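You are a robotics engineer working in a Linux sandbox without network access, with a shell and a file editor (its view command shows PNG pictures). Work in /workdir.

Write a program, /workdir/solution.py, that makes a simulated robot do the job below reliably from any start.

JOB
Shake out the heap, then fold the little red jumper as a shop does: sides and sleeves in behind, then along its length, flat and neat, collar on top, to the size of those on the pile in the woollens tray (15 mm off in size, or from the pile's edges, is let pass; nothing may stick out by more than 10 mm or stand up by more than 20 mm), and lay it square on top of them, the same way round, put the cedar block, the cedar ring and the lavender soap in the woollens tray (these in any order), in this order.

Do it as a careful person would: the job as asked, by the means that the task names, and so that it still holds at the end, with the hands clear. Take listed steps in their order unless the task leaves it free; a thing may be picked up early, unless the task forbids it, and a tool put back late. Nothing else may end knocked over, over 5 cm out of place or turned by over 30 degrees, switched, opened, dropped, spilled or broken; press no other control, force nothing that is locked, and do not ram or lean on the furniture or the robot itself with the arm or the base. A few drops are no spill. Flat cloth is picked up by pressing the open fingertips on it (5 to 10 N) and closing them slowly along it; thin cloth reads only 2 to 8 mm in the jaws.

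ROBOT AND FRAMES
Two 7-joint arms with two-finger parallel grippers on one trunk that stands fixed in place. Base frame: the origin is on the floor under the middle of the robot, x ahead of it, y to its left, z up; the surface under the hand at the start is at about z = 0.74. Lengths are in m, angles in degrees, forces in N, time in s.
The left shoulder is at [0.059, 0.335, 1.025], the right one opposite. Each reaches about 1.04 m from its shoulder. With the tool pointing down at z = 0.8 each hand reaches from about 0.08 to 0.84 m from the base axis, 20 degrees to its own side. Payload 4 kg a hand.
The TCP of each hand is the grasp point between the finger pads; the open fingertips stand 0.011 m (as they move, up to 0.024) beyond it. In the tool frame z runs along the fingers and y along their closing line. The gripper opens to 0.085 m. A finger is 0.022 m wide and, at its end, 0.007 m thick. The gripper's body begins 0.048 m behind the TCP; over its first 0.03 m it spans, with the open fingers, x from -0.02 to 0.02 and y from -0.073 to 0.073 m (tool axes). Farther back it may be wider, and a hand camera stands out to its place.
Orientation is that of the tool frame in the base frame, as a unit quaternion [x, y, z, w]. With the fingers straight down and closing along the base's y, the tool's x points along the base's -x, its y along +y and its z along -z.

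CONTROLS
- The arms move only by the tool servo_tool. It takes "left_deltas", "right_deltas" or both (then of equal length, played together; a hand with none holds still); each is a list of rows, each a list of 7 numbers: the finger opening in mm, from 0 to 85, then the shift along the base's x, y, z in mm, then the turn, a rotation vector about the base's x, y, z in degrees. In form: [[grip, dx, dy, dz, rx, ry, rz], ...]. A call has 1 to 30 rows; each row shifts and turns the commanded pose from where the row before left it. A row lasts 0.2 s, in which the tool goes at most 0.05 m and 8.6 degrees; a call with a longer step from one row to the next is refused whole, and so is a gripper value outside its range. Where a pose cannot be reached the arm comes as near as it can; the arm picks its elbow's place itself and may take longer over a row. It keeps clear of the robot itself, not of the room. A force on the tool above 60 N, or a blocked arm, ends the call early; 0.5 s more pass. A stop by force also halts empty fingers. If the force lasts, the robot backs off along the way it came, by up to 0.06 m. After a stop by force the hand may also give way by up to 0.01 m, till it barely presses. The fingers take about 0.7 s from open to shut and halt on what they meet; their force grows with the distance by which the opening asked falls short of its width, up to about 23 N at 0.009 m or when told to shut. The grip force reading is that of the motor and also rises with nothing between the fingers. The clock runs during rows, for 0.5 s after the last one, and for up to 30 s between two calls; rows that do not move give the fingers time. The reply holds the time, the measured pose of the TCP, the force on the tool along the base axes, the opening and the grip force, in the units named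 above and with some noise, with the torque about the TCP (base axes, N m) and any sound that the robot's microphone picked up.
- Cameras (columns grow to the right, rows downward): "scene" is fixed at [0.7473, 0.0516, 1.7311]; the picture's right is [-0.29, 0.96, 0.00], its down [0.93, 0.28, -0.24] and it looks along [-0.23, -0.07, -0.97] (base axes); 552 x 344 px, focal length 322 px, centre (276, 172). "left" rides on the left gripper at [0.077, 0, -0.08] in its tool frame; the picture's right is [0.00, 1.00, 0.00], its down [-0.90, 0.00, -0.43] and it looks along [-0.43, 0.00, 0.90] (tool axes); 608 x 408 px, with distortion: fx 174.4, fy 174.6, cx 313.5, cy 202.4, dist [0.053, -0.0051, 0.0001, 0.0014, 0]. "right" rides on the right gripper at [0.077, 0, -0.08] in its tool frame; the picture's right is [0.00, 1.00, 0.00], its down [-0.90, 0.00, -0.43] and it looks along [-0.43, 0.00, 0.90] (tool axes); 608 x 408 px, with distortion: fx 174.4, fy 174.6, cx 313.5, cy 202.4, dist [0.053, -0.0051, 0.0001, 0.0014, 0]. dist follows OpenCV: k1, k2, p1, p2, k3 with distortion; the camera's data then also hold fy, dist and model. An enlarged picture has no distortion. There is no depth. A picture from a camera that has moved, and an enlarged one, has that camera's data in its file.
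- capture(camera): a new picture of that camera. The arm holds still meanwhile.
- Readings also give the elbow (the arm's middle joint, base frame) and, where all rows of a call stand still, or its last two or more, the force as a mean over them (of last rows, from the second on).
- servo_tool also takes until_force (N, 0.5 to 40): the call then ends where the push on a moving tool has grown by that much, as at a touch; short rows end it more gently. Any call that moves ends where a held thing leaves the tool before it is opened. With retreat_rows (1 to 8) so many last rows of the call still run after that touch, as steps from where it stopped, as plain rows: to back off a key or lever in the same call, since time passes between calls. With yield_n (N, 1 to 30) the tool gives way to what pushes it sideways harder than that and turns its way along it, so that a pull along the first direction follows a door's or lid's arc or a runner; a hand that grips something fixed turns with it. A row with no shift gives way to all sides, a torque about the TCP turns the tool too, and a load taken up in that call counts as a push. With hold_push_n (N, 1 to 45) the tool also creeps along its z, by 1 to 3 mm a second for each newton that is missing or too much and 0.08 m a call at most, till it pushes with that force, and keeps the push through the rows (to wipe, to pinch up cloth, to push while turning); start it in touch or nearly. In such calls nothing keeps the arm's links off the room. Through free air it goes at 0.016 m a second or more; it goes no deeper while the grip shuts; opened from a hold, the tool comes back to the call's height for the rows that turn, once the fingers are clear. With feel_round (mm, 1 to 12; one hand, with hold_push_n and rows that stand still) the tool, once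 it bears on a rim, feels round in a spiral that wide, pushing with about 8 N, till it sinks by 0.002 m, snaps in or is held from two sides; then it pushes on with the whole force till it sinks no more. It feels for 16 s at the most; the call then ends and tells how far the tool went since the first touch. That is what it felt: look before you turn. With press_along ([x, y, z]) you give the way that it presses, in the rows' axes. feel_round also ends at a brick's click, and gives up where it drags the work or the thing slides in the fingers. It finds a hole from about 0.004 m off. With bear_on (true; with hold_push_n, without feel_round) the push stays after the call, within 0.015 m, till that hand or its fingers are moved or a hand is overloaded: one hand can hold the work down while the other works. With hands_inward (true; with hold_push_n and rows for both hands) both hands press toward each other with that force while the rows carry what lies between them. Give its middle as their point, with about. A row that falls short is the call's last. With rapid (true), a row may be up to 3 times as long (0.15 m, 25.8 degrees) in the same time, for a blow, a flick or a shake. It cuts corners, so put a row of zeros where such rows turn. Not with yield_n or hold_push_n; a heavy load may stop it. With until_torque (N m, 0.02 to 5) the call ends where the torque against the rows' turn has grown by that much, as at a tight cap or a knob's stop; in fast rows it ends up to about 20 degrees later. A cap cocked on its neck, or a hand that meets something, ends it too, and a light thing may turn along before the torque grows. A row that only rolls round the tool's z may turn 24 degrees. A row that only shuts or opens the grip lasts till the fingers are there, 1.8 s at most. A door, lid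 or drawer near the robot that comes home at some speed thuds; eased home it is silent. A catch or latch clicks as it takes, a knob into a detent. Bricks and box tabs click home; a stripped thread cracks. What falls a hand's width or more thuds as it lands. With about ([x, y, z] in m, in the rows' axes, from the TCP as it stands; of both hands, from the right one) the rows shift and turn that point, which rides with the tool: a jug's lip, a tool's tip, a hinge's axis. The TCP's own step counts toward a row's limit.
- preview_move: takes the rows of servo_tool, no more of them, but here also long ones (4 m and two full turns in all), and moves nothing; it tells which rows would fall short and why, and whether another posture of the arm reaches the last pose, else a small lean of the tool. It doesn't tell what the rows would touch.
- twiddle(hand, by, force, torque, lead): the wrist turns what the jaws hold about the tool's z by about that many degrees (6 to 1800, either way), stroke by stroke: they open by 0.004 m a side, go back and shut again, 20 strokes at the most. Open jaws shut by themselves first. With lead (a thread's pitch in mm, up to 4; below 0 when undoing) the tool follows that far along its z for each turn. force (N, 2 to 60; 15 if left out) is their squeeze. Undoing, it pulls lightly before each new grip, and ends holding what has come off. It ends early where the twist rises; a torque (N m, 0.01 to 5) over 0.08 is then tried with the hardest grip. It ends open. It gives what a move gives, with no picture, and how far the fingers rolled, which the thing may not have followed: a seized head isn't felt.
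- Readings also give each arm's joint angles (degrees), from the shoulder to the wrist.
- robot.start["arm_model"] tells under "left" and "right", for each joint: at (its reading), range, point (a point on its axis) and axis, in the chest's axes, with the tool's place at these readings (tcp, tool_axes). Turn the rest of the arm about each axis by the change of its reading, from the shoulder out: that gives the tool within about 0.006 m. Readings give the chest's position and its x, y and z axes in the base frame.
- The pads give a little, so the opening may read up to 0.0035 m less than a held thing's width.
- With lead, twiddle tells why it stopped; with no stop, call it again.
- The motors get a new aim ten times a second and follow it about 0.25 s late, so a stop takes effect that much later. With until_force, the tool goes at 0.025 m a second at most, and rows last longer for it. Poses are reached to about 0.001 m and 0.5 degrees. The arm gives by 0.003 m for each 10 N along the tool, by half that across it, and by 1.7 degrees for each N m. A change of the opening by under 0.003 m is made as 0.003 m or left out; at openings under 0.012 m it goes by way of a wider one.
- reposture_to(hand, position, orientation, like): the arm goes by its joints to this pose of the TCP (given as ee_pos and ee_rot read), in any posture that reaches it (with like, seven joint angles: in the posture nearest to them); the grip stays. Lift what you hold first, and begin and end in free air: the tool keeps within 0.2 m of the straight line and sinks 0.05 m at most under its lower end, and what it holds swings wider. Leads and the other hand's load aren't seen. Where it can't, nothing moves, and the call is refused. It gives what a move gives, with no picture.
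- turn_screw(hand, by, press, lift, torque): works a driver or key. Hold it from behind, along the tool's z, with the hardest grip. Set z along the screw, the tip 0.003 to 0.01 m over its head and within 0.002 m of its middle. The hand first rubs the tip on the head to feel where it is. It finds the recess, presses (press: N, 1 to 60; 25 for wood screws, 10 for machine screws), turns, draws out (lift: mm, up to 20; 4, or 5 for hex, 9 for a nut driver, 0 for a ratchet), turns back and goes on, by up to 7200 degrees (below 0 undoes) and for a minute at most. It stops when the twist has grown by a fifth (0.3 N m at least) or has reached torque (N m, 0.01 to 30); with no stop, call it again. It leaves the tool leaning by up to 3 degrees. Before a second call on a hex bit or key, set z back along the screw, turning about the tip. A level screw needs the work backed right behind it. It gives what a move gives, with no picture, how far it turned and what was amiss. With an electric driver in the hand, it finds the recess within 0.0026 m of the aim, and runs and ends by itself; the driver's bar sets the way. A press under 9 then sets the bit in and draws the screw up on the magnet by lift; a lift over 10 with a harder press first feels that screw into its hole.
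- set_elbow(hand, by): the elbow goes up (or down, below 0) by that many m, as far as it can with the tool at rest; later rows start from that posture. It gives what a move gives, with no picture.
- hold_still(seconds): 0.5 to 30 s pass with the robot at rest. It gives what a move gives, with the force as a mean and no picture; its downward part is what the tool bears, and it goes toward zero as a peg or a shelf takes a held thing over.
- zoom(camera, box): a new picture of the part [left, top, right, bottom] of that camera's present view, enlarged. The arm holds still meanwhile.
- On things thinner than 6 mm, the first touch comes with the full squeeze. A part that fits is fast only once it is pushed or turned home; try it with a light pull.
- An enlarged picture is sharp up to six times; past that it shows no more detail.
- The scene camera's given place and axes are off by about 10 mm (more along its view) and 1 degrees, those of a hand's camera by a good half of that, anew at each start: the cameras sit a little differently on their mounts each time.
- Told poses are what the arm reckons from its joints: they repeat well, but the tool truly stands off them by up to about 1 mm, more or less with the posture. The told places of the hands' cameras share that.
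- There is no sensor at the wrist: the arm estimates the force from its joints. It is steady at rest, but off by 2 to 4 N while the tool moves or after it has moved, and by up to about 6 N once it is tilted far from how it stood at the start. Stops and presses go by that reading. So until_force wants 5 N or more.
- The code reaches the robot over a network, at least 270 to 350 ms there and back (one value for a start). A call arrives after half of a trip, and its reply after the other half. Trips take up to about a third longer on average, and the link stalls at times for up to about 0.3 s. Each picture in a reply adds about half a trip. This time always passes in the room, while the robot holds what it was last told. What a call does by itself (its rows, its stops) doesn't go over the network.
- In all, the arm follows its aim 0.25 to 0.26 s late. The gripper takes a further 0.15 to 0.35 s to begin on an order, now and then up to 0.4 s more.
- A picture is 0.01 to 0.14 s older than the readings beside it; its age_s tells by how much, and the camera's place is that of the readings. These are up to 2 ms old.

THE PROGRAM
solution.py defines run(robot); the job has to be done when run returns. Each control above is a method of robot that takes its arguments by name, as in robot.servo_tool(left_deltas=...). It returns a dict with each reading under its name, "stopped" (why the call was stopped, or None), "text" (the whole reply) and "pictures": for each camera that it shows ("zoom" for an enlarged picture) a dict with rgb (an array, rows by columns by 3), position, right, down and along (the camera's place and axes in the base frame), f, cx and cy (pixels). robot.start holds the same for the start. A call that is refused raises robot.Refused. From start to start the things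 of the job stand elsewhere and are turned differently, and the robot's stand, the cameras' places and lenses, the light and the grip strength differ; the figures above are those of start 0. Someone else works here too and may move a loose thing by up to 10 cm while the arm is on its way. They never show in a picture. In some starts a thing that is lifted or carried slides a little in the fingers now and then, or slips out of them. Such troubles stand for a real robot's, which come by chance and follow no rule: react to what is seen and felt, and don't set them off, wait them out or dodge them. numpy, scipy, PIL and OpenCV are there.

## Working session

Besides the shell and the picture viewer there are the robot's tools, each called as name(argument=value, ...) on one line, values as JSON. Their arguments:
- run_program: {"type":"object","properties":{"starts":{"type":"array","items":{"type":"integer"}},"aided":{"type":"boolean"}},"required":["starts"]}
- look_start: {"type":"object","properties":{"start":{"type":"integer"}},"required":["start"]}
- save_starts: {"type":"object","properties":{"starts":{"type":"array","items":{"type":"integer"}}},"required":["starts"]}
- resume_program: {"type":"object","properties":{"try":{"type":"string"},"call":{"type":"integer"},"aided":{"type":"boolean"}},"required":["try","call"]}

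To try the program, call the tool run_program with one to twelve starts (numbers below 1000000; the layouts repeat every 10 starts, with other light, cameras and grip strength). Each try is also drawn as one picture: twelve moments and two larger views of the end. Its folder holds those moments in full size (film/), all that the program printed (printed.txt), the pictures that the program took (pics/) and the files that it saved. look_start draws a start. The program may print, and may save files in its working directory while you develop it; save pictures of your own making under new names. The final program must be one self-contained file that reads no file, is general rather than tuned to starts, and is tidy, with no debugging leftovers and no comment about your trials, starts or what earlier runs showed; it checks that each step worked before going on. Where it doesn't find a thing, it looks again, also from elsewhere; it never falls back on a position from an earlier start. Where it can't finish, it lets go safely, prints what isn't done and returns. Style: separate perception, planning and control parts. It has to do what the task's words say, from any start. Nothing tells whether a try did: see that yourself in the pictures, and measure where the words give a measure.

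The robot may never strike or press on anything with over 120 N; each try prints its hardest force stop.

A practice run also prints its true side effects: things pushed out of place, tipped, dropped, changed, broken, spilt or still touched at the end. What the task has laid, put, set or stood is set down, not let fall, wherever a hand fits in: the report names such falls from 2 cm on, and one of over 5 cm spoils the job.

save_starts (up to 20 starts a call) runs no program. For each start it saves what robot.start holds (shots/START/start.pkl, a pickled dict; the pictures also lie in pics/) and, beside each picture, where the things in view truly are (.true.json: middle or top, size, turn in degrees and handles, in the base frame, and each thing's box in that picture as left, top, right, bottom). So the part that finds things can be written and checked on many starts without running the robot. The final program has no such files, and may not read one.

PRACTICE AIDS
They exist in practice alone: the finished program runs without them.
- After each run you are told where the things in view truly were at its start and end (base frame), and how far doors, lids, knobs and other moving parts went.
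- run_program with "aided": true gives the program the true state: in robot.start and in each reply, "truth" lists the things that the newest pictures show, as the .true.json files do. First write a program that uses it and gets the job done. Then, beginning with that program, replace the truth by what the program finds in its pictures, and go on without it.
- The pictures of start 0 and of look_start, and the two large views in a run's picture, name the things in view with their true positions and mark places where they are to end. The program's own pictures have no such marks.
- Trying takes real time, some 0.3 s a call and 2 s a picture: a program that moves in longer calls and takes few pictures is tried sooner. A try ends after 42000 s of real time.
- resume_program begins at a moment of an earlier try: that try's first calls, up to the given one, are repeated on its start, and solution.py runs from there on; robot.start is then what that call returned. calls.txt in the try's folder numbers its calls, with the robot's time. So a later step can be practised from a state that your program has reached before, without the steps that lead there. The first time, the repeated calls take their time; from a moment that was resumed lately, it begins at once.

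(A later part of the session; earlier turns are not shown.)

```bash
cd /workdir; ls; ls dev dev/src runs; cat dev/src/*.py; cat dev/e4.py; cat dev/devwrap.py; cat dev/build.sh
```

```text
dev
pics
runs
shots
solution.py
start0
dev:
build.sh
devwrap.py
e1.py
e2.py
e3.py
e4.py
kin.py
lib0.py
lib1.py
load.txt
m.png
m0.png
m1.png
m2.png
mock.py
mont.py
src
util.py

dev/src:
00_head.py
10_camera.py
30_tool.py
50_control.py

runs:
002_start0
003_start0
003_start1
003_start2
003_start3
003_start4
003_start5
003_start6
003_start7
003_start8
003_start9
004_start0
004_start1
004_start2
004_start3
004_start4
004_start5
004_start6
004_start8
"""Shake out a jumper, fold it, lay it on the pile and put the small things in the tray.

Parts: geometry, perception (pictures in, measures out), planning (measures in,
hand paths out), control (hand paths to the robot) and the job that ties them up.
Lengths are in metres, angles in degrees and finger openings in millimetres.
"""
from dataclasses import dataclass, replace

import cv2
import numpy as np
from scipy import ndimage
from scipy.optimize import least_squares
from scipy.spatial.transform import Rotation

HANDS = ("left", "right")
OTHER = {"left": "right", "right": "left"}
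SIDE = {"left": 1, "right": -1}
SHOULDER = {"left": np.array([0.059, 0.335, 1.025]), "right": np.array([0.059, -0.335, 1.025])}
TABLE = 0.74
UP = np.array([0.0, 0.0, 1.0])


class Setback(Exception):
    """A step did not come out as it should."""


# ---------------------------------------------------------------- geometry

def norm(v):
    return float(np.linalg.norm(v))


def unit(v):
    return np.asarray(v, float) / (norm(v) + 1e-12)


def azimuth(v):
    return float(np.degrees(np.arctan2(v[1], v[0])))


def heading(angle):
    return np.array([np.cos(np.radians(angle)), np.sin(np.radians(angle))])


def wrap(angle, period=360):
    return (angle + period / 2) % period - period / 2


def above(xy, height):
    return np.array([xy[0], xy[1], TABLE + height])


@dataclass
class Frame:
    """A frame on the table: v runs along the azimuth `angle`, u to the left of that."""
    origin: np.ndarray
    angle: float

    @property
    def axes(self):
        return np.array([heading(self.angle + 90), heading(self.angle)])

    def world(self, uv):
        return self.origin + np.asarray(uv, float) @ self.axes

    def local(self, xy):
        return (np.asarray(xy, float)[..., :2] - self.origin) @ self.axes.T


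# -------------------------------------------------------------- perception

class View:
    """A picture with its camera; `mount` (turn, shift) corrects the camera's told place."""

    def __init__(self, picture, mount=np.zeros(6)):
        self.picture = picture
        self.rgb = picture["rgb"]
        told = np.array([picture["right"], picture["down"], picture["along"]]).T
        self.axes = told @ Rotation.from_rotvec(mount[:3]).as_matrix()
        self.position = picture["position"] + told @ mount[3:]
        self.focal = np.array([picture["f"], picture.get("fy", picture["f"])])
        self.centre = np.array([picture["cx"], picture["cy"]]) - 0.5
        self.dist = np.array(picture.get("dist", np.zeros(5)), float)

    def project(self, points):
        p = (np.atleast_2d(points) - self.position) @ self.axes
        x, y = (p[:, :2] / np.maximum(p[:, 2:], 1e-3)).T
        k1, k2, p1, p2, k3 = self.dist
        r2 = np.minimum(x * x + y * y, 6.0)
        gain = 1 + r2 * (k1 + r2 * (k2 + r2 * k3))
        bent = np.c_[x * gain + 2 * p1 * x * y + p2 * (r2 + 2 * x * x),
                     y * gain + 2 * p2 * x * y + p1 * (r2 + 2 * y * y)]
        return bent * self.focal + self.centre

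    def rays(self, pixels):
        flat = ((np.asarray(pixels, float) - self.centre) / self.focal).reshape(-1, 1, 2)
        xy = cv2.undistortPoints(flat, np.eye(3), self.dist).reshape(-1, 2)
        return np.c_[xy, np.ones(len(xy))] @ self.axes.T

    def on_plane(self, pixels, height):
        rays = self.rays(pixels)
        along = (TABLE + height - self.position[2]) / np.minimum(rays[:, 2:], -1e-3)
        return (self.position + rays * along)[:, :2]

    def box(self, points):
        """The part of the picture that holds these points."""
        pixels = self.project(points)
        size = np.array(self.rgb.shape[1::-1])
        low = np.clip(pixels.min(0), 0, size - 20)
        high = np.clip(pixels.max(0), low + 20, size)
        return [int(v) for v in (*low, *high)]


class Plan:
    """A view redrawn as seen from straight above: rows run along v, columns along u."""

    def __init__(self, view, frame, u_range, v_range, height, step=0.001):
        self.view, self.frame, self.step, self.height = view, frame, step, height
        self.corner = np.array([u_range[0], v_range[0]])
        grid = np.stack(np.meshgrid(np.arange(*u_range, step), np.arange(*v_range, step)), -1)
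        xy = frame.world(grid.reshape(-1, 2))
        pixels = view.project(np.c_[xy, np.full(len(xy), TABLE + height)])
        pixels = pixels.reshape(grid.shape).astype(np.float32)
        self.uv = grid
        self.rgb = cv2.remap(view.rgb.astype(np.float32), pixels, None, cv2.INTER_LINEAR)
        self.seen = np.all((pixels >= 0) & (pixels <= np.array(view.rgb.shape[1::-1]) - 1), axis=-1)

    def world(self, cells):
        """Table points of cells given as (column, row)."""
        return self.frame.world(self.corner + np.asarray(cells, float) * self.step)

    def points(self, mask):
        return self.frame.world(self.uv[mask])

    def sample(self, layer, xy):
        cells = (self.frame.local(xy) - self.corner) / self.step
        return ndimage.map_coordinates(layer.astype(np.float32), [cells[..., 1], cells[..., 0]], order=1)


BASE = Frame(np.zeros(2), 0.0)


def disc(radius):
    return cv2.getStructuringElement(cv2.MORPH_ELLIPSE, (2 * int(radius) + 1,) * 2)


def opened(mask, radius):
    return cv2.morphologyEx(mask.astype(np.uint8), cv2.MORPH_OPEN, disc(radius)) > 0


def closed(mask, radius):
    return cv2.morphologyEx(mask.astype(np.uint8), cv2.MORPH_CLOSE, disc(radius)) > 0


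def grown(mask, radius):
    return cv2.dilate(mask.astype(np.uint8), disc(radius)) > 0


def largest(mask):
    count, labels, stats, _ = cv2.connectedComponentsWithStats(mask.astype(np.uint8))
    return labels == 1 + np.argmax(stats[1:, cv2.CC_STAT_AREA]) if count > 1 else mask


def red_mask(rgb):
    """The red jumper: a strictly red core, with the blurred rim that lies round it."""
    r, g, b = cv2.split(cv2.GaussianBlur(rgb.astype(np.float32), (0, 0), 0.8))
    core = largest(opened(closed((g < 0.56 * r) & (b < 0.5 * r) & (r > 22), 2), 1))
    return core | (grown(core, 2) & (g < 0.66 * r) & (r > 22))


# ---------------------------------------------------------------- planning

WRIST = 0.3095       # from the wrist's centre to the TCP
ARM_SPAN = 0.705     # the wrist stays this near its shoulder
FAST, BRISK, EASY, SLOW = 0.12, 0.075, 0.045, 0.02   # metres a row


@dataclass
class Aim:
    """Where a hand is to be; what is None stays as it is."""
    pos: np.ndarray = None
    rot: Rotation = None
    grip: float = None


@dataclass
class Step:
    """A straight stretch of the path of one hand or both."""
    aims: dict
    speed: float = EASY
    rows: int = 1


def tool(camera, lean=0.0, toward=None):
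    """Fingers down with the camera on the side of an azimuth, then leant toward an azimuth."""
    x, y = heading(camera if toward is None else toward)
    upright = Rotation.from_euler("z", camera, degrees=True) * Rotation.from_euler("x", 180, degrees=True)
    return Rotation.from_rotvec(np.radians(lean) * np.array([y, -x, 0])) * upright


def wrist_span(hand, pos, rot):
    return norm(pos - WRIST * rot.apply(UP) - SHOULDER[hand])


def within_reach(hand, pos, rot):
    """The orientation, leant away from the shoulder just as far as the arm needs."""
    out = pos - SHOULDER[hand]
    fingers = rot.apply(UP)
    allowed = np.arccos(np.clip((out @ out + WRIST ** 2 - ARM_SPAN ** 2) / (2 * WRIST * norm(out)), -1, 1))
    excess = np.arccos(np.clip(fingers @ unit(out), -1, 1)) - allowed
    return Rotation.from_rotvec(unit(np.cross(fingers, out)) * excess) * rot if excess > 0 else rot


def tip_reach(opening):
    """How far the fingertips stand beyond the TCP."""
    return float(np.interp(opening, [0, 20, 40, 60, 85], [0.0237, 0.0237, 0.0221, 0.0186, 0.0105]))


def tips_at(xy, height, rot, opening=0):
    """The TCP's place that brings the fingertips over xy with their lowest corner at that height."""
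    corner = 0.011 * abs(rot.apply([1, 0, 0])[2])
    return above(xy, height + corner) - tip_reach(opening) * rot.apply(UP)


# ----------------------------------------------------------------- control

class Arms:
    """Plays steps as servo rows, keeps the commanded poses and takes pictures."""

    POSTURE = {"left": [-30, 22, -58, 88, 20, 82, -20], "right": [-46, 27, -69, 89, 25, 81, -25]}

    def __init__(self, robot):
        self.robot = robot
        self.reply = robot.start
        self.mount = {camera: np.zeros(6) for camera in (*HANDS, "scene")}
        self.aim = {hand: Aim(*self.measured(hand), min(85.0, round(self.width(hand)))) for hand in HANDS}

    def measured(self, hand):
        return np.array(self.reply[hand + "_ee_pos"]), Rotation.from_quat(self.reply[hand + "_ee_rot"])

    def width(self, hand):
        return 1000 * self.reply[hand + "_width"]

    def force(self, hand):
        return np.array(self.reply[hand + "_wrist_force"])

    def pos(self, hand):
        return self.aim[hand].pos.copy()

    def look(self, camera):
        return View(self.robot.capture(camera=camera)["pictures"][camera], self.mount[camera])

    def look_closer(self, camera, view, points):
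        """An enlarged picture of the points; `view` is that camera's present view."""
        reply = self.robot.zoom(camera=camera, box=view.box(points))
        return View(reply["pictures"]["zoom"], self.mount[camera])

    def reposture(self, hand, pos, rot):
        self.reply = self.robot.reposture_to(hand=hand, position=[float(v) for v in pos],
                                             orientation=rot.as_quat().tolist(), like=self.POSTURE[hand])
        self.aim[hand] = Aim(*self.measured(hand), self.aim[hand].grip)

    def move(self, *steps, touching=False, **options):
        """Plays the steps. Returns None if all went through, else why they ended."""
        hands = [hand for hand in HANDS if any(hand in step.aims for step in steps)]
        track = [{hand: self.aim[hand] for hand in hands}]
        for step in steps:
            track += self._divide(track[-1], step)
        for first in range(0, len(track) - 1, 30):
            ended = self._play(track[first + 1:first + 31], touching or first + 31 < len(track), options)
            if ended:
                return ended
        return None

    @staticmethod
    def _stride(a, b):
        return b.pos - a.pos, (b.rot * a.rot.inv()).as_rotvec(degrees=True)

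    def _divide(self, start, step):
        """The poses of a step, row by row."""
        turn_limit = 8.4 if step.speed <= EASY else 22.0
        count = step.rows
        while True:
            poses = [{} for _ in range(count)]
            worst = 0.0
            for hand, first in start.items():
                given = {k: v for k, v in vars(step.aims.get(hand, Aim())).items() if v is not None}
                goal = replace(first, **given)
                goal.rot = within_reach(hand, goal.pos, goal.rot)
                shift, turn = self._stride(first, goal)
                last = first
                for row, pose in enumerate(poses, 1):
                    part = row / count
                    pos = first.pos + part * shift
                    rot = within_reach(hand, pos, Rotation.from_rotvec(part * turn, degrees=True) * first.rot)
                    pose[hand] = Aim(pos, rot, first.grip + part * (goal.grip - first.grip))
                    moved, turned = self._stride(last, pose[hand])
                    worst = max(worst, norm(moved) / step.speed, norm(turned) / turn_limit)
                    last = pose[hand]
            if worst <= 1 or count >= 120:
                return poses
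            count = min(120, max(count + 1, int(np.ceil(count * worst))))

    def _play(self, poses, touching, options):
        rows = {}
        for hand in poses[0]:
            aims = [self.aim[hand]] + [pose[hand] for pose in poses]
            strides = [self._stride(a, b) for a, b in zip(aims, aims[1:])]
            rows[hand + "_deltas"] = [[float(np.clip(aim.grip, 0, 85)), *(1000 * shift).tolist(), *turn.tolist()]
                                      for aim, (shift, turn) in zip(aims[1:], strides)]
            if any(norm(shift) > 0.0499 or norm(turn) > 8.55 for shift, turn in strides):
                options = dict(options, rapid=True)
        self.reply = self.robot.servo_tool(**rows, **options)
        ended = self.reply["stopped"]
        for hand, aim in poses[-1].items():
            pos, rot = self.measured(hand)
            miss, twist = map(norm, self._stride(aim, Aim(pos, rot)))
            if miss > 0.014 or twist > 5:
                ended = ended or "fell short"
            if ended:
                self.aim[hand] = Aim(pos, rot, aim.grip)
            else:
                self.aim[hand] = aim if touching or miss < 0.0025 else replace(aim, pos=pos)
        return ended

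def run(robot):
    a=Arms(robot)
    a.reposture('right',[0.44,-0.33,1.08],tool(0)); a.reposture('left',[0.44,0.33,1.08],tool(0))
    for h in HANDS:
        s=SIDE[h]; o=OTHER[h]
        a.move(Step({o:Aim(np.array([0.38,-s*0.42,1.1]),tool(0))},FAST))
        for p,r in (([0.58,0.08*s,1.12],tool(0,10)),([0.62,0.05*s,0.93],tool(0,15)),([0.62,0.16*s,1.0],tool(-90*s,15)),([0.60,0.0,0.98],tool(90*s,15,0)),([0.64,0.10*s,0.98],tool(140*s,10,0))):
            a.move(Step({h:Aim(np.array(p),r)},BRISK)); a.look(h)
        a.move(Step({h:Aim(np.array([0.36,0.04,1.12]),tool(0))},BRISK)); v=a.look(h)
        a.look_closer(h,v,[above([0.25,-0.15],0),above([0.6,0.25],0),above([0.25,0.25],0),above([0.6,-0.15],0)])
    a.move(Step({'left':Aim(np.array([0.38,0.1,1.1]),tool(0)),'right':Aim(np.array([0.42,-0.45,1.1]),tool(0))},FAST))
    k=int(robot.start['pictures']['scene']['f']*10)%4
    z=0.87
    def pair(c,line,half,leans,cams):
        c=np.array(c); out={}
        for h,l,cm in zip(HANDS,leans,cams):
            s=SIDE[h]; out[h]=Aim(np.r_[c+s*half*heading(line),z],tool(line+s*cm,l,line+90+s*90))
        return out
    print('variant',k)
    if k==0:
        for half in (0.1,0.08,0.06,0.045,0.03):
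            print('outer cams, lean 20',half,a.move(Step(pair([0.42,-0.3],90,half,(20,20),(0,0)) | {'right':Aim(np.r_[0.42,-0.3-half,z],tool(-90,20,90))})))
        a.look('scene')
    elif k==1:
        for half in (0.12,0.1,0.08,0.07,0.06,0.045):
            print('inner cams, lean 30',half,a.move(Step({'left':Aim(np.r_[0.42,-0.3+half,z],tool(-90,30)),'right':Aim(np.r_[0.42,-0.3-half,z],tool(90,30))})))
        a.look('scene')
    elif k==2:
        for line in (90,60,30,0,-15,-30,-45):
            d=heading(line)*0.09; c=np.array([0.43,-0.22])
            print('line',line,a.move(Step({'left':Aim(np.r_[c+d,z],tool(line,10,-60)),'right':Aim(np.r_[c-d,z],tool(line-180 if line>0 else line-180,10,60))})))
        a.look('scene')
    else:
        for line in (90,120,135,150,165,180):
            d=heading(line)*0.09; c=np.array([0.43,-0.22])
            print('line',line,a.move(Step({'left':Aim(np.r_[c+d,z],tool(line,10,-60)),'right':Aim(np.r_[c-d,z],tool(line-180,10,90))})))
        a.look('scene')

# ---- development wrapper
import time as _time, builtins as _b, traceback as _tb
_LOG=open('log.txt','w')
np.set_printoptions(precision=3, suppress=True, linewidth=200)
def print(*a,**k): _b.print(*a,file=_LOG,flush=True)
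class _Proxy:
    def __init__(s,r): s._r=r; s.start=r.start; s.Refused=r.Refused; s.n=0; s.truth={}; s._t(r.start); s.t0=_time.time()
    def _t(s,o):
        T=o.get('truth')
        if T:
            for t in (T['things'] if isinstance(T,dict) else T):
                if t['name'] not in s.truth or 'folded' not in t['name'] or t['centre'][2]>0.77: s.truth[t['name']]=t
    def __getattr__(s,name):
        def f(**kw):
            t=_time.time(); o=getattr(s._r,name)(**kw); s.n+=1; s._t(o)
            if name in('capture','zoom'):
                j=s.truth.get('little red jumper') if o.get('truth') else None
                print(f"[{s.n}] {name} {kw['camera']}", *( ['T',j['own_corners'],j['neck'],j['lies_open'],j['top_z']] if j else []))
            elif name=='preview_move': print(f"[{s.n}] preview",o['text'])
            else:
                n=len(kw.get('left_deltas') or kw.get('right_deltas') or [])
                hs=[h for h in HANDS if h+'_deltas' in kw or kw.get('hand')==h] or HANDS
                print(f"[{s.n}] {name[:5]} n{n}{'r' if kw.get('rapid') else ''} {_time.time()-t:.0f}s t={o['time_s']}",*[f"{h[0].upper()}{np.round(o[h+'_ee_pos'],3).tolist()} w{1000*o[h+'_width']:.1f} F{o[h+'_wrist_force']} q{np.round(o[h+'_joint angles']).astype(int).tolist()}".replace(', ',',') for h in hs])
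                extra=[l for l in o['text'].split('\n') if l and not l.startswith(('time_s','left_','right_','chest','right joints allow','left joints allow','truth'))]
                if extra: print('     text:',' | '.join(extra)[:300])
            return o
        return f
_run=run
_play0=Arms._play
def _play1(s,poses,touching,options):
    e=_play0(s,poses,touching,options)
    if e=='fell short': print('     SHORT',{h:(a.pos,round(norm(s._stride(a,Aim(*s.measured(h)))[1]),1)) for h,a in poses[-1].items()})
    return e
Arms._play=_play1
def run(robot):
    p=_Proxy(robot)
    try: _run(p)
    except Exception: print(_tb.format_exc()); _b.print('EXC',_tb.format_exc().strip().split('\n')[-1])
    print('real',round(_time.time()-p.t0))
#!/bin/bash
# usage: build.sh [experiment.py]   (with the development wrapper);  build.sh final
cd /workdir/dev
if [ "$1" = final ]; then cat src/*.py > ../solution.py; else cat src/*.py $1 devwrap.py > ../solution.py; fi
```

```bash
cd /workdir; cat dev/lib1.py dev/e3.py dev/util.py dev/mock.py
```

```text
import time
import numpy as np, cv2
from scipy.spatial.transform import Rotation as Rot

TABLE = 0.74
SHOULDER = {'left': np.array([0.059, 0.335, 1.025]), 'right': np.array([0.059, -0.335, 1.025])}
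HANDS = ('left', 'right')
DOWN = Rot.from_quat([0, 1, 0, 0])
LOG = open('log.txt', 'w')
np.set_printoptions(precision=3, suppress=True, linewidth=200)
def log(*a): print(*a, file=LOG, flush=True)
def unit(v): v=np.asarray(v,float); return v/(np.linalg.norm(v)+1e-12)
def azimuth(v): return float(np.degrees(np.arctan2(v[1],v[0])))
def heading(a): return np.array([np.cos(np.radians(a)),np.sin(np.radians(a))])
def tool(cam=0, tilt=0, toward=0):
    """Fingers down with the camera on the side of azimuth cam; then the fingers lean by tilt toward an azimuth."""
    a = np.radians(toward)
    return Rot.from_rotvec(np.array([np.sin(a), -np.cos(a), 0])*np.radians(tilt)) * Rot.from_euler('z', cam+180, degrees=True) * DOWN
def reach(h, p, cam, least=0, limit=0.70):
    p=np.asarray(p,float); az=azimuth(p-SHOULDER[h])
    for t in range(int(least),131,2):
        r=tool(cam,t,az)
        if np.linalg.norm(p-r.apply([0,0,0.3095])-SHOULDER[h])<limit: break
    return r
def tip_reach(g): return float(np.interp(g,[0,20,40,60,85],[.0237,.0237,.0221,.0186,.0105]))

class R:
    def __init__(s, robot):
        s.r = robot; s.last = robot.start; s.n=0
        s.grip = {h: (0.0 if robot.start[h+'_width']<0.02 else round(min(85,robot.start[h+'_width']*1000))) for h in HANDS}
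        s.aim={h:s.measured(h) for h in HANDS}
    def measured(s,h): return np.array(s.last[h+'_ee_pos']),Rot.from_quat(s.last[h+'_ee_rot'])
    def pos(s,h): return s.aim[h][0].copy()
    def rot(s,h): return s.aim[h][1]
    def width(s,h): return s.last[h+'_width']
    def call(s, name, **kw):
        t=time.time()
        out = getattr(s.r,name)(**kw); s.n+=1
        if 'left_ee_pos' in out: s.last = out
        L=s.last
        if name in('capture','zoom'): log(f"[{s.n}] {name} {kw} real {time.time()-t:.0f}s")
        else: log(f"[{s.n}] {name} real {time.time()-t:.0f}s sim {L['time_s']} L{L['left_ee_pos']} w{L['left_width']} F{L['left_wrist_force']} R{L['right_ee_pos']} w{L['right_width']} F{L['right_wrist_force']} {out.get('stopped') or ''}")
        extra=[l for l in out['text'].split('\n') if not l.startswith(('time_s','left_','right_','chest','right joints allow','left joints allow'))]
        if extra and name not in('capture','zoom'): log('     text:',extra)
        T=out.get('truth')
        if T and name in('capture','zoom'):
            for t in (T['things'] if isinstance(T,dict) else T):
                if 'red' in t['name']: log('     TRUTH',t['own_corners'],'neck',t['neck'],'open',t['lies_open'],'top',t['top_z'])
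        return out
    def reposture(s,h,p,r,like):
        s.call('reposture_to',hand=h,position=list(map(float,p)),orientation=r.as_quat().tolist(),like=like); s.aim[h]=s.measured(h)
    def go(s, *steps, rapid=False, **kw):
        """Each step: dict with hand -> (pos, rot, grip) (None keeps), and optionally rows (least count), speed (m a row)."""
        hands=[h for h in HANDS if any(h in st for st in steps)]
        rows={h:[] for h in hands}; cur={h:(*s.aim[h],s.grip[h]) for h in hands}; marks=[]
        for st in steps:
            k=st.get('rows',1); seg={}
            speed=st.get('speed',0.14 if rapid else 0.048); turn=25 if rapid else 8.4
            for h in hands:
                p,r,g=(list(st.get(h,()))+[None]*3)[:3]
                p=cur[h][0] if p is None else np.array(p,float); r=cur[h][1] if r is None else r; g=cur[h][2] if g is None else g
                d=p-cur[h][0]; w=(r*cur[h][1].inv()).as_rotvec(degrees=True)
                k=max(k,int(np.ceil(np.linalg.norm(d)/speed)),int(np.ceil(np.linalg.norm(w)/turn)))
                seg[h]=(d,w,cur[h],g); cur[h]=(p,r,g)
            for i in range(k):
                mk={}
                for h,(d,w,c,g) in seg.items():
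                    gi=g if st.get('snap') else c[2]+(g-c[2])*(i+1)/k
                    rows[h].append([float(gi),*(d*1000/k).tolist(),*(w/k).tolist()])
                    mk[h]=(c[0]+d*(i+1)/k,Rot.from_rotvec(w*(i+1)/k,degrees=True)*c[1],gi)
                marks.append(mk)
        if rapid: kw['rapid']=True
        for i in range(0,len(marks),30):
            out=s.call('servo_tool',**{h+'_deltas':v[i:i+30] for h,v in rows.items()},**kw)
            mk=marks[min(i+30,len(marks))-1]; short=False
            for h in hands:
                p,r=s.measured(h); s.grip[h]=mk[h][2]
                off=np.linalg.norm(p-mk[h][0])>0.012 or (r*mk[h][1].inv()).magnitude()>0.07
                if off: log('     SHORT',h,mk[h][0],p,np.degrees((r*mk[h][1].inv()).magnitude()).round(1),s.last[h+'_joint angles'])
                s.aim[h]=(p,r) if off or out['stopped'] else mk[h][:2]
                short|=off
            if out['stopped'] or short: return False
        return True
    def cap(s,c): return s.call('capture',camera=c)['pictures'][c]
    def zoom(s,c,box): return s.call('zoom',camera=c,box=[int(b) for b in box])['pictures']['zoom']

def project(cam,P):
    d=np.atleast_2d(P)-cam['position']; z=np.maximum(d@cam['along'],1e-3)
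    x=d@cam['right']/z; y=d@cam['down']/z
    if cam.get('dist') is not None:
        k1,k2,p1,p2,k3=cam['dist']; r2=np.minimum(x*x+y*y,6); g=1+k1*r2+k2*r2*r2+k3*r2**3
        x,y=x*g+2*p1*x*y+p2*(r2+2*x*x), y*g+p1*(r2+2*y*y)+2*p2*x*y
    return np.c_[cam['cx']+cam['f']*x, cam['cy']+cam.get('fy',cam['f'])*y]
def rays(cam,uv):
    K=np.array([[cam['f'],0,cam['cx']],[0,cam.get('fy',cam['f']),cam['cy']],[0,0,1.]])
    xy=cv2.undistortPoints(np.asarray(uv,float).reshape(-1,1,2),K,np.array(cam.get('dist',np.zeros(5)),float)).reshape(-1,2)
    return xy[:,:1]*cam['right']+xy[:,1:]*cam['down']+cam['along']
def on_plane(cam,uv,z):
    d=rays(cam,uv); return cam['position']+d*((z-cam['position'][2])/np.minimum(d[:,2],-1e-3))[:,None]
def box_round(cam,P):
    u=project(cam,P); h,w=cam['rgb'].shape[:2]
    return [max(u[:,0].min(),0),max(u[:,1].min(),0),min(u[:,0].max(),w),min(u[:,1].max(),h)]
def cube(c,r): return np.array(c)+np.array([[a,b,d] for a in(-1,1) for b in(-1,1) for d in(-1,1)])*r
def red(rgb):
    f=cv2.GaussianBlur(rgb.astype(np.float32),(0,0),0.8)
    m=((f[...,1]<0.57*f[...,0])&(f[...,2]<0.5*f[...,0])&(f[...,0]>28)).astype(np.uint8)
    m=cv2.morphologyEx(m,cv2.MORPH_CLOSE,np.ones((3,3),np.uint8))
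    m=cv2.morphologyEx(m,cv2.MORPH_OPEN,np.ones((3,3),np.uint8))
    n,lab,st,_=cv2.connectedComponentsWithStats(m)
    return lab==1+np.argmax(st[1:,4]) if n>1 else m>0
def red_px(cam): return np.argwhere(red(cam['rgb']))[:,::-1].astype(float)
def lowest(cam,under):
    d=rays(cam,red_px(cam)); t=((under[:2]-cam['position'][:2])@d[:,:2].T)/np.sum(d[:,:2]**2,1)
    P=cam['position']+d*t[:,None]; P=P[(t>0)&(np.linalg.norm(P[:,:2]-under[:2],axis=1)<0.2)]
    return P[np.argsort(P[:,2])[:10]].mean(0)
def trailing_end(cam,d):
    P=on_plane(cam,red_px(cam),TABLE+0.006)[:,:2]; s=P@d; e=P[np.argmax(s)]
    near=np.linalg.norm(P-e,axis=1)
    a=P[(s>s.max()-0.04)&(near<0.07)].mean(0); b=P[(s<s.max()-0.05)&(s>s.max()-0.09)&(near<0.12)].mean(0)
    return a,unit(a-b)
def pinch_steps(h,xy,rot,g=70,press=0.003,floor=TABLE):
    z=rot.apply([0,0,1]); side=abs(rot.apply([1,0,0])[2])*0.011
    at=lambda g,up: np.r_[xy,floor+side+up]-z*tip_reach(g)
    st=[{h:(at(g,0.04),rot,g)},{h:(at(g,-press),),'speed':0.025}]
    for q in np.linspace(g,0,5)[1:]: st.append({h:(at(min(g,q+20),-press)+[0,0,0.0001],None,q)})
    st.append({h:(at(0,-press),),'rows':3})
    return st
def run(robot):
    r=R(robot); rng=np.random.default_rng(int(robot.start['pictures']['scene']['f']*10))
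    sc=robot.start['pictures']['scene']
    r.reposture('right',[0.44,-0.33,1.08],tool(0),[-46,27,-69,89,25,81,-25])
    r.reposture('left',[0.42,0.02,1.05],tool(-90,55,-90),[-28,20,-54,89,-13,68,71])
    log(r.last['left_joint angles'],r.last['right_joint angles'])
    P=on_plane(c:=r.cap('right'),red_px(c),TABLE+0.03); c=P.mean(0)[:2]+rng.uniform(-.03,.03,2); log('heap',c)
    r.go({'right':([*c,0.87],)},{'right':([*c,0.785],)})
    r.go({'right':(None,None,0)})
    p=np.array([0.42,-0.27,1.42]); up=reach('right',p+[0,0,.03],0)
    r.go({'right':([*c,0.9],),'speed':0.06},{'right':(p,up),'speed':0.1},{'right':()},{'right':(p-[0,0,.12],)},{'right':()},{'right':(p,)},{'right':(),'rows':2},rapid=True)
    low=lowest(r.cap('left'),p); L=p[2]-low[2]; log('lowest',low,'L',L)
    a=np.array([0.42,-0.27,TABLE+L]); b=a+[0,-0.2,-0.2]
    r.go({'right':(a,),'speed':0.08},{'right':(b,reach('right',b,0)),'speed':0.06},rapid=True)
    e,d=trailing_end(r.cap('left'),np.array([0,1.])); log('A',e,d)
    rot=tool(np.clip(azimuth(-d),-120,-60),20,np.clip(azimuth(-d),-120,-60))
    r.go(*pinch_steps('left',e,rot))
    rt=np.array([0.40,-0.68,0.98]); p=np.array([0.42,-0.40,1.52]); up=reach('left',p,-64,100)
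    r.go({'right':(None,None,85),'left':(r.pos('left')+[0,0,.05],),'rows':3,'snap':1},{'right':(r.pos('right')+[0,-.05,.1],),'left':(r.pos('left')+[0,0,.1],)},
         {'left':(p,up),'right':(rt,tool(90,18,90)),'speed':0.1},{'left':(),'rows':2},rapid=True)
    low=lowest(r.cap('right'),p); L=p[2]-low[2]; log('lowest',low,'L',L)
    a=np.array([*p[:2],min(p[2],TABLE+L)]); b=a+[0,0.18,-0.18]
    r.go({'left':(a,),'speed':0.08},{'left':(b,reach('left',b,-60,80)),'speed':0.06},rapid=True)
    e,d=trailing_end(r.cap('right'),np.array([0,-1.])); log('B',e,d)
    az=np.clip(azimuth(-d),60,120)
    r.go(*pinch_steps('right',e,tool(az,15,az)))
    span=L-0.06
    def pair(x,z,span=span,yl=-0.18):
        a,b=[x,yl,z],[x,yl-span,z]
        return {'left':(a,reach('left',a,-90)),'right':(b,reach('right',b,90))}
    r.go({'right':(r.pos('right')+[0,0,.1],)},{**pair(0.45,1.15),'speed':0.08},{'left':(),'rows':2},rapid=True)
    r.cap('scene')
    r.go({**pair(0.45,1.15,span+0.12),'speed':0.005},until_force=5)
    span=r.pos('left')[1]-r.pos('right')[1]-0.01; log('span',span)
    r.zoom('scene',box_round(sc,cube([0.45,-0.5,1.0],np.array([.1,.4,.2]))))
    if rng.random()<0.5:
        log('fling'); r.go(pair(0.40,1.08,span),{'left':()},pair(0.66,1.08,span),pair(0.55,0.9,span),{**pair(0.38,0.79,span),'speed':0.09},rapid=True)
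    else:
        log('drag'); r.go({**pair(0.66,1.03,span),'speed':0.08},{**pair(0.36,0.79,span),'speed':0.05},rapid=True)
    r.go({'left':(None,None,50),'right':(None,None,50),'rows':3,'snap':1},{h:(r.pos(h)+[0,0,.12],) for h in HANDS},
         {'left':([0.42,0.02,1.05],tool(-90,55,-90),85),'right':([0.42,-0.55,1.2],tool(0,20,0),85)},rapid=True)
    c=r.cap('right'); P=on_plane(c,red_px(c),TABLE); r.zoom('right',box_round(c,P)+np.array([-10,-10,10,10])); r.zoom('scene',box_round(sc,P)+np.array([-10,-10,10,10]))
import json,cv2,numpy as np,os,sys,glob
def load(f):
    c=json.load(open(f[:-4]+'.json')); c={k:(np.array(v) if isinstance(v,list) else v) for k,v in c.items()}; c['rgb']=cv2.imread(f)[:,:,::-1].copy(); return c
sys.path.insert(0,'/workdir/dev')
from lib0 import project
def rect(c,x0,x1,y0,y1,res=0.001,z=0.745,grid=0.05,gain=1.0):
    xs=np.arange(x1,x0,-res); ys=np.arange(y1,y0,-res); X,Y=np.meshgrid(xs,ys,indexing='ij')
    u=project(c,np.c_[X.ravel(),Y.ravel(),np.full(X.size,z)]).astype(np.float32)
    im=cv2.remap(c['rgb'][:,:,::-1],u[:,0].reshape(X.shape),u[:,1].reshape(X.shape),cv2.INTER_CUBIC)
    im=np.clip(im*gain,0,255).astype(np.uint8)
    if grid:
        for x in np.arange(np.ceil(x0/grid)*grid,x1,grid):
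            r=int(round((x1-x)/res)); cv2.putText(im,f'{x:.2f}',(0,r),0,.35,(255,0,0))
            for y in np.arange(np.ceil(y0/grid)*grid,y1,grid):
                q=int(round((y1-y)/res)); cv2.drawMarker(im,(q,r),(0,255,0),cv2.MARKER_CROSS,5); cv2.putText(im,f'{y:.2f}',(q-15,10),0,.35,(255,0,0))
    return im
import sys,os,pickle,numpy as np,cv2,importlib.util
sys.path.insert(0,'/workdir/dev')
from kin import Kin
from scipy.spatial.transform import Rotation as Rot
class Mock:
    class Refused(Exception): pass
    def __init__(s,n=0):
        s.start=pickle.load(open(f'/workdir/shots/{n}/start.pkl','rb'))
        s.K={h:Kin(s.start['arm_model'][h]) for h in('left','right')}; s.q={h:s.K[h].at.copy() for h in s.K}; s.g={h:85 for h in s.K}; s.t=0
    def pose(s,h): x,R,_,_=s.K[h].fk(s.q[h]); return x,Rot.from_matrix(R)
    def out(s,**k):
        o={'stopped':None,'text':'','time_s':round(s.t,1),'pictures':{}}
        for h in s.K:
            p,r=s.pose(h); o.update({h+'_ee_pos':p.round(4).tolist(),h+'_ee_rot':r.as_quat().tolist(),h+'_width':max(s.g[h],5)/1000,h+'_wrist_force':[0,0,0],h+'_joint angles':np.degrees(s.q[h]).round().tolist()})
        o.update(k); return o
    def reposture_to(s,hand,position,orientation,like=None):
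        s.q[hand],e=s.K[hand].ik(np.array(position),Rot.from_quat(orientation),np.radians(like)); assert e<2e-3,e; return s.out()
    def servo_tool(s,rapid=False,**kw):
        for h in s.K:
            rows=kw.get(h+'_deltas')
            if not rows: continue
            assert len(rows)<=30; p,r=s.pose(h); n=len(rows)
            for w in rows:
                k=3 if rapid else 1
                assert np.linalg.norm(w[1:4])<=50*k and np.linalg.norm(w[4:])<=8.6*k and 0<=w[0]<=85,w
                p=p+np.array(w[1:4])/1000; r=Rot.from_rotvec(w[4:],degrees=True)*r; s.g[h]=w[0]
                s.q[h],e=s.K[h].ik(p,r,s.q[h])
                if e>3e-3: print('unreach',h,p.round(3),round(e,3),np.degrees(s.q[h]).round())
        s.t+=0.85+0.2*n; return s.out()
    def cam(s,c):
        cam=dict(s.start['pictures'][c])
        if c!='scene':
            p,r=s.pose(c); cam.update(position=p+r.apply([.077,0,-.08]),right=r.apply([0,1,0]),down=r.apply([-.903,0,-.43]),along=r.apply([-.43,0,.903]))
        im=np.full_like(cam['rgb'],150); held=[h for h in s.K if s.g[h]<10]
        if held:
            h=held[0]; p=s.pose(h)[0]; L=0.75 if h=='left' else .5; sg=1 if h=='right' else -1; z=p[2]-np.linspace(0,L,60)
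            P=np.c_[np.full(60,p[0]),p[1]+sg*np.maximum(.74-z,0),np.maximum(z,.745)]
        else: P=np.c_[np.full(60,.46),np.linspace(-.4,-.25,60),np.full(60,.76)]
        for u,x in zip(sol.View(cam).project(P),P):
            if np.abs(u).max()<2000: cv2.circle(im,tuple(map(int,u)),int(cam['f']*.03/np.linalg.norm(x-cam['position'])),(120,40,20),-1)
        cam['rgb']=im; return cam
    def capture(s,camera): s.t+=.5; return s.out(pictures={camera:s.cam(camera)})
    def zoom(s,camera,box): s.t+=.5; return s.out(pictures={'zoom':s.cam(camera)})
if __name__=='__main__':
    os.chdir('/tmp'); sp=importlib.util.spec_from_file_location('sol','/workdir/solution.py'); sol=importlib.util.module_from_spec(sp); sp.loader.exec_module(sol)
    sol.run(Mock(int(sys.argv[1]) if len(sys.argv)>1 else 0)); print(open('log.txt').read())
```

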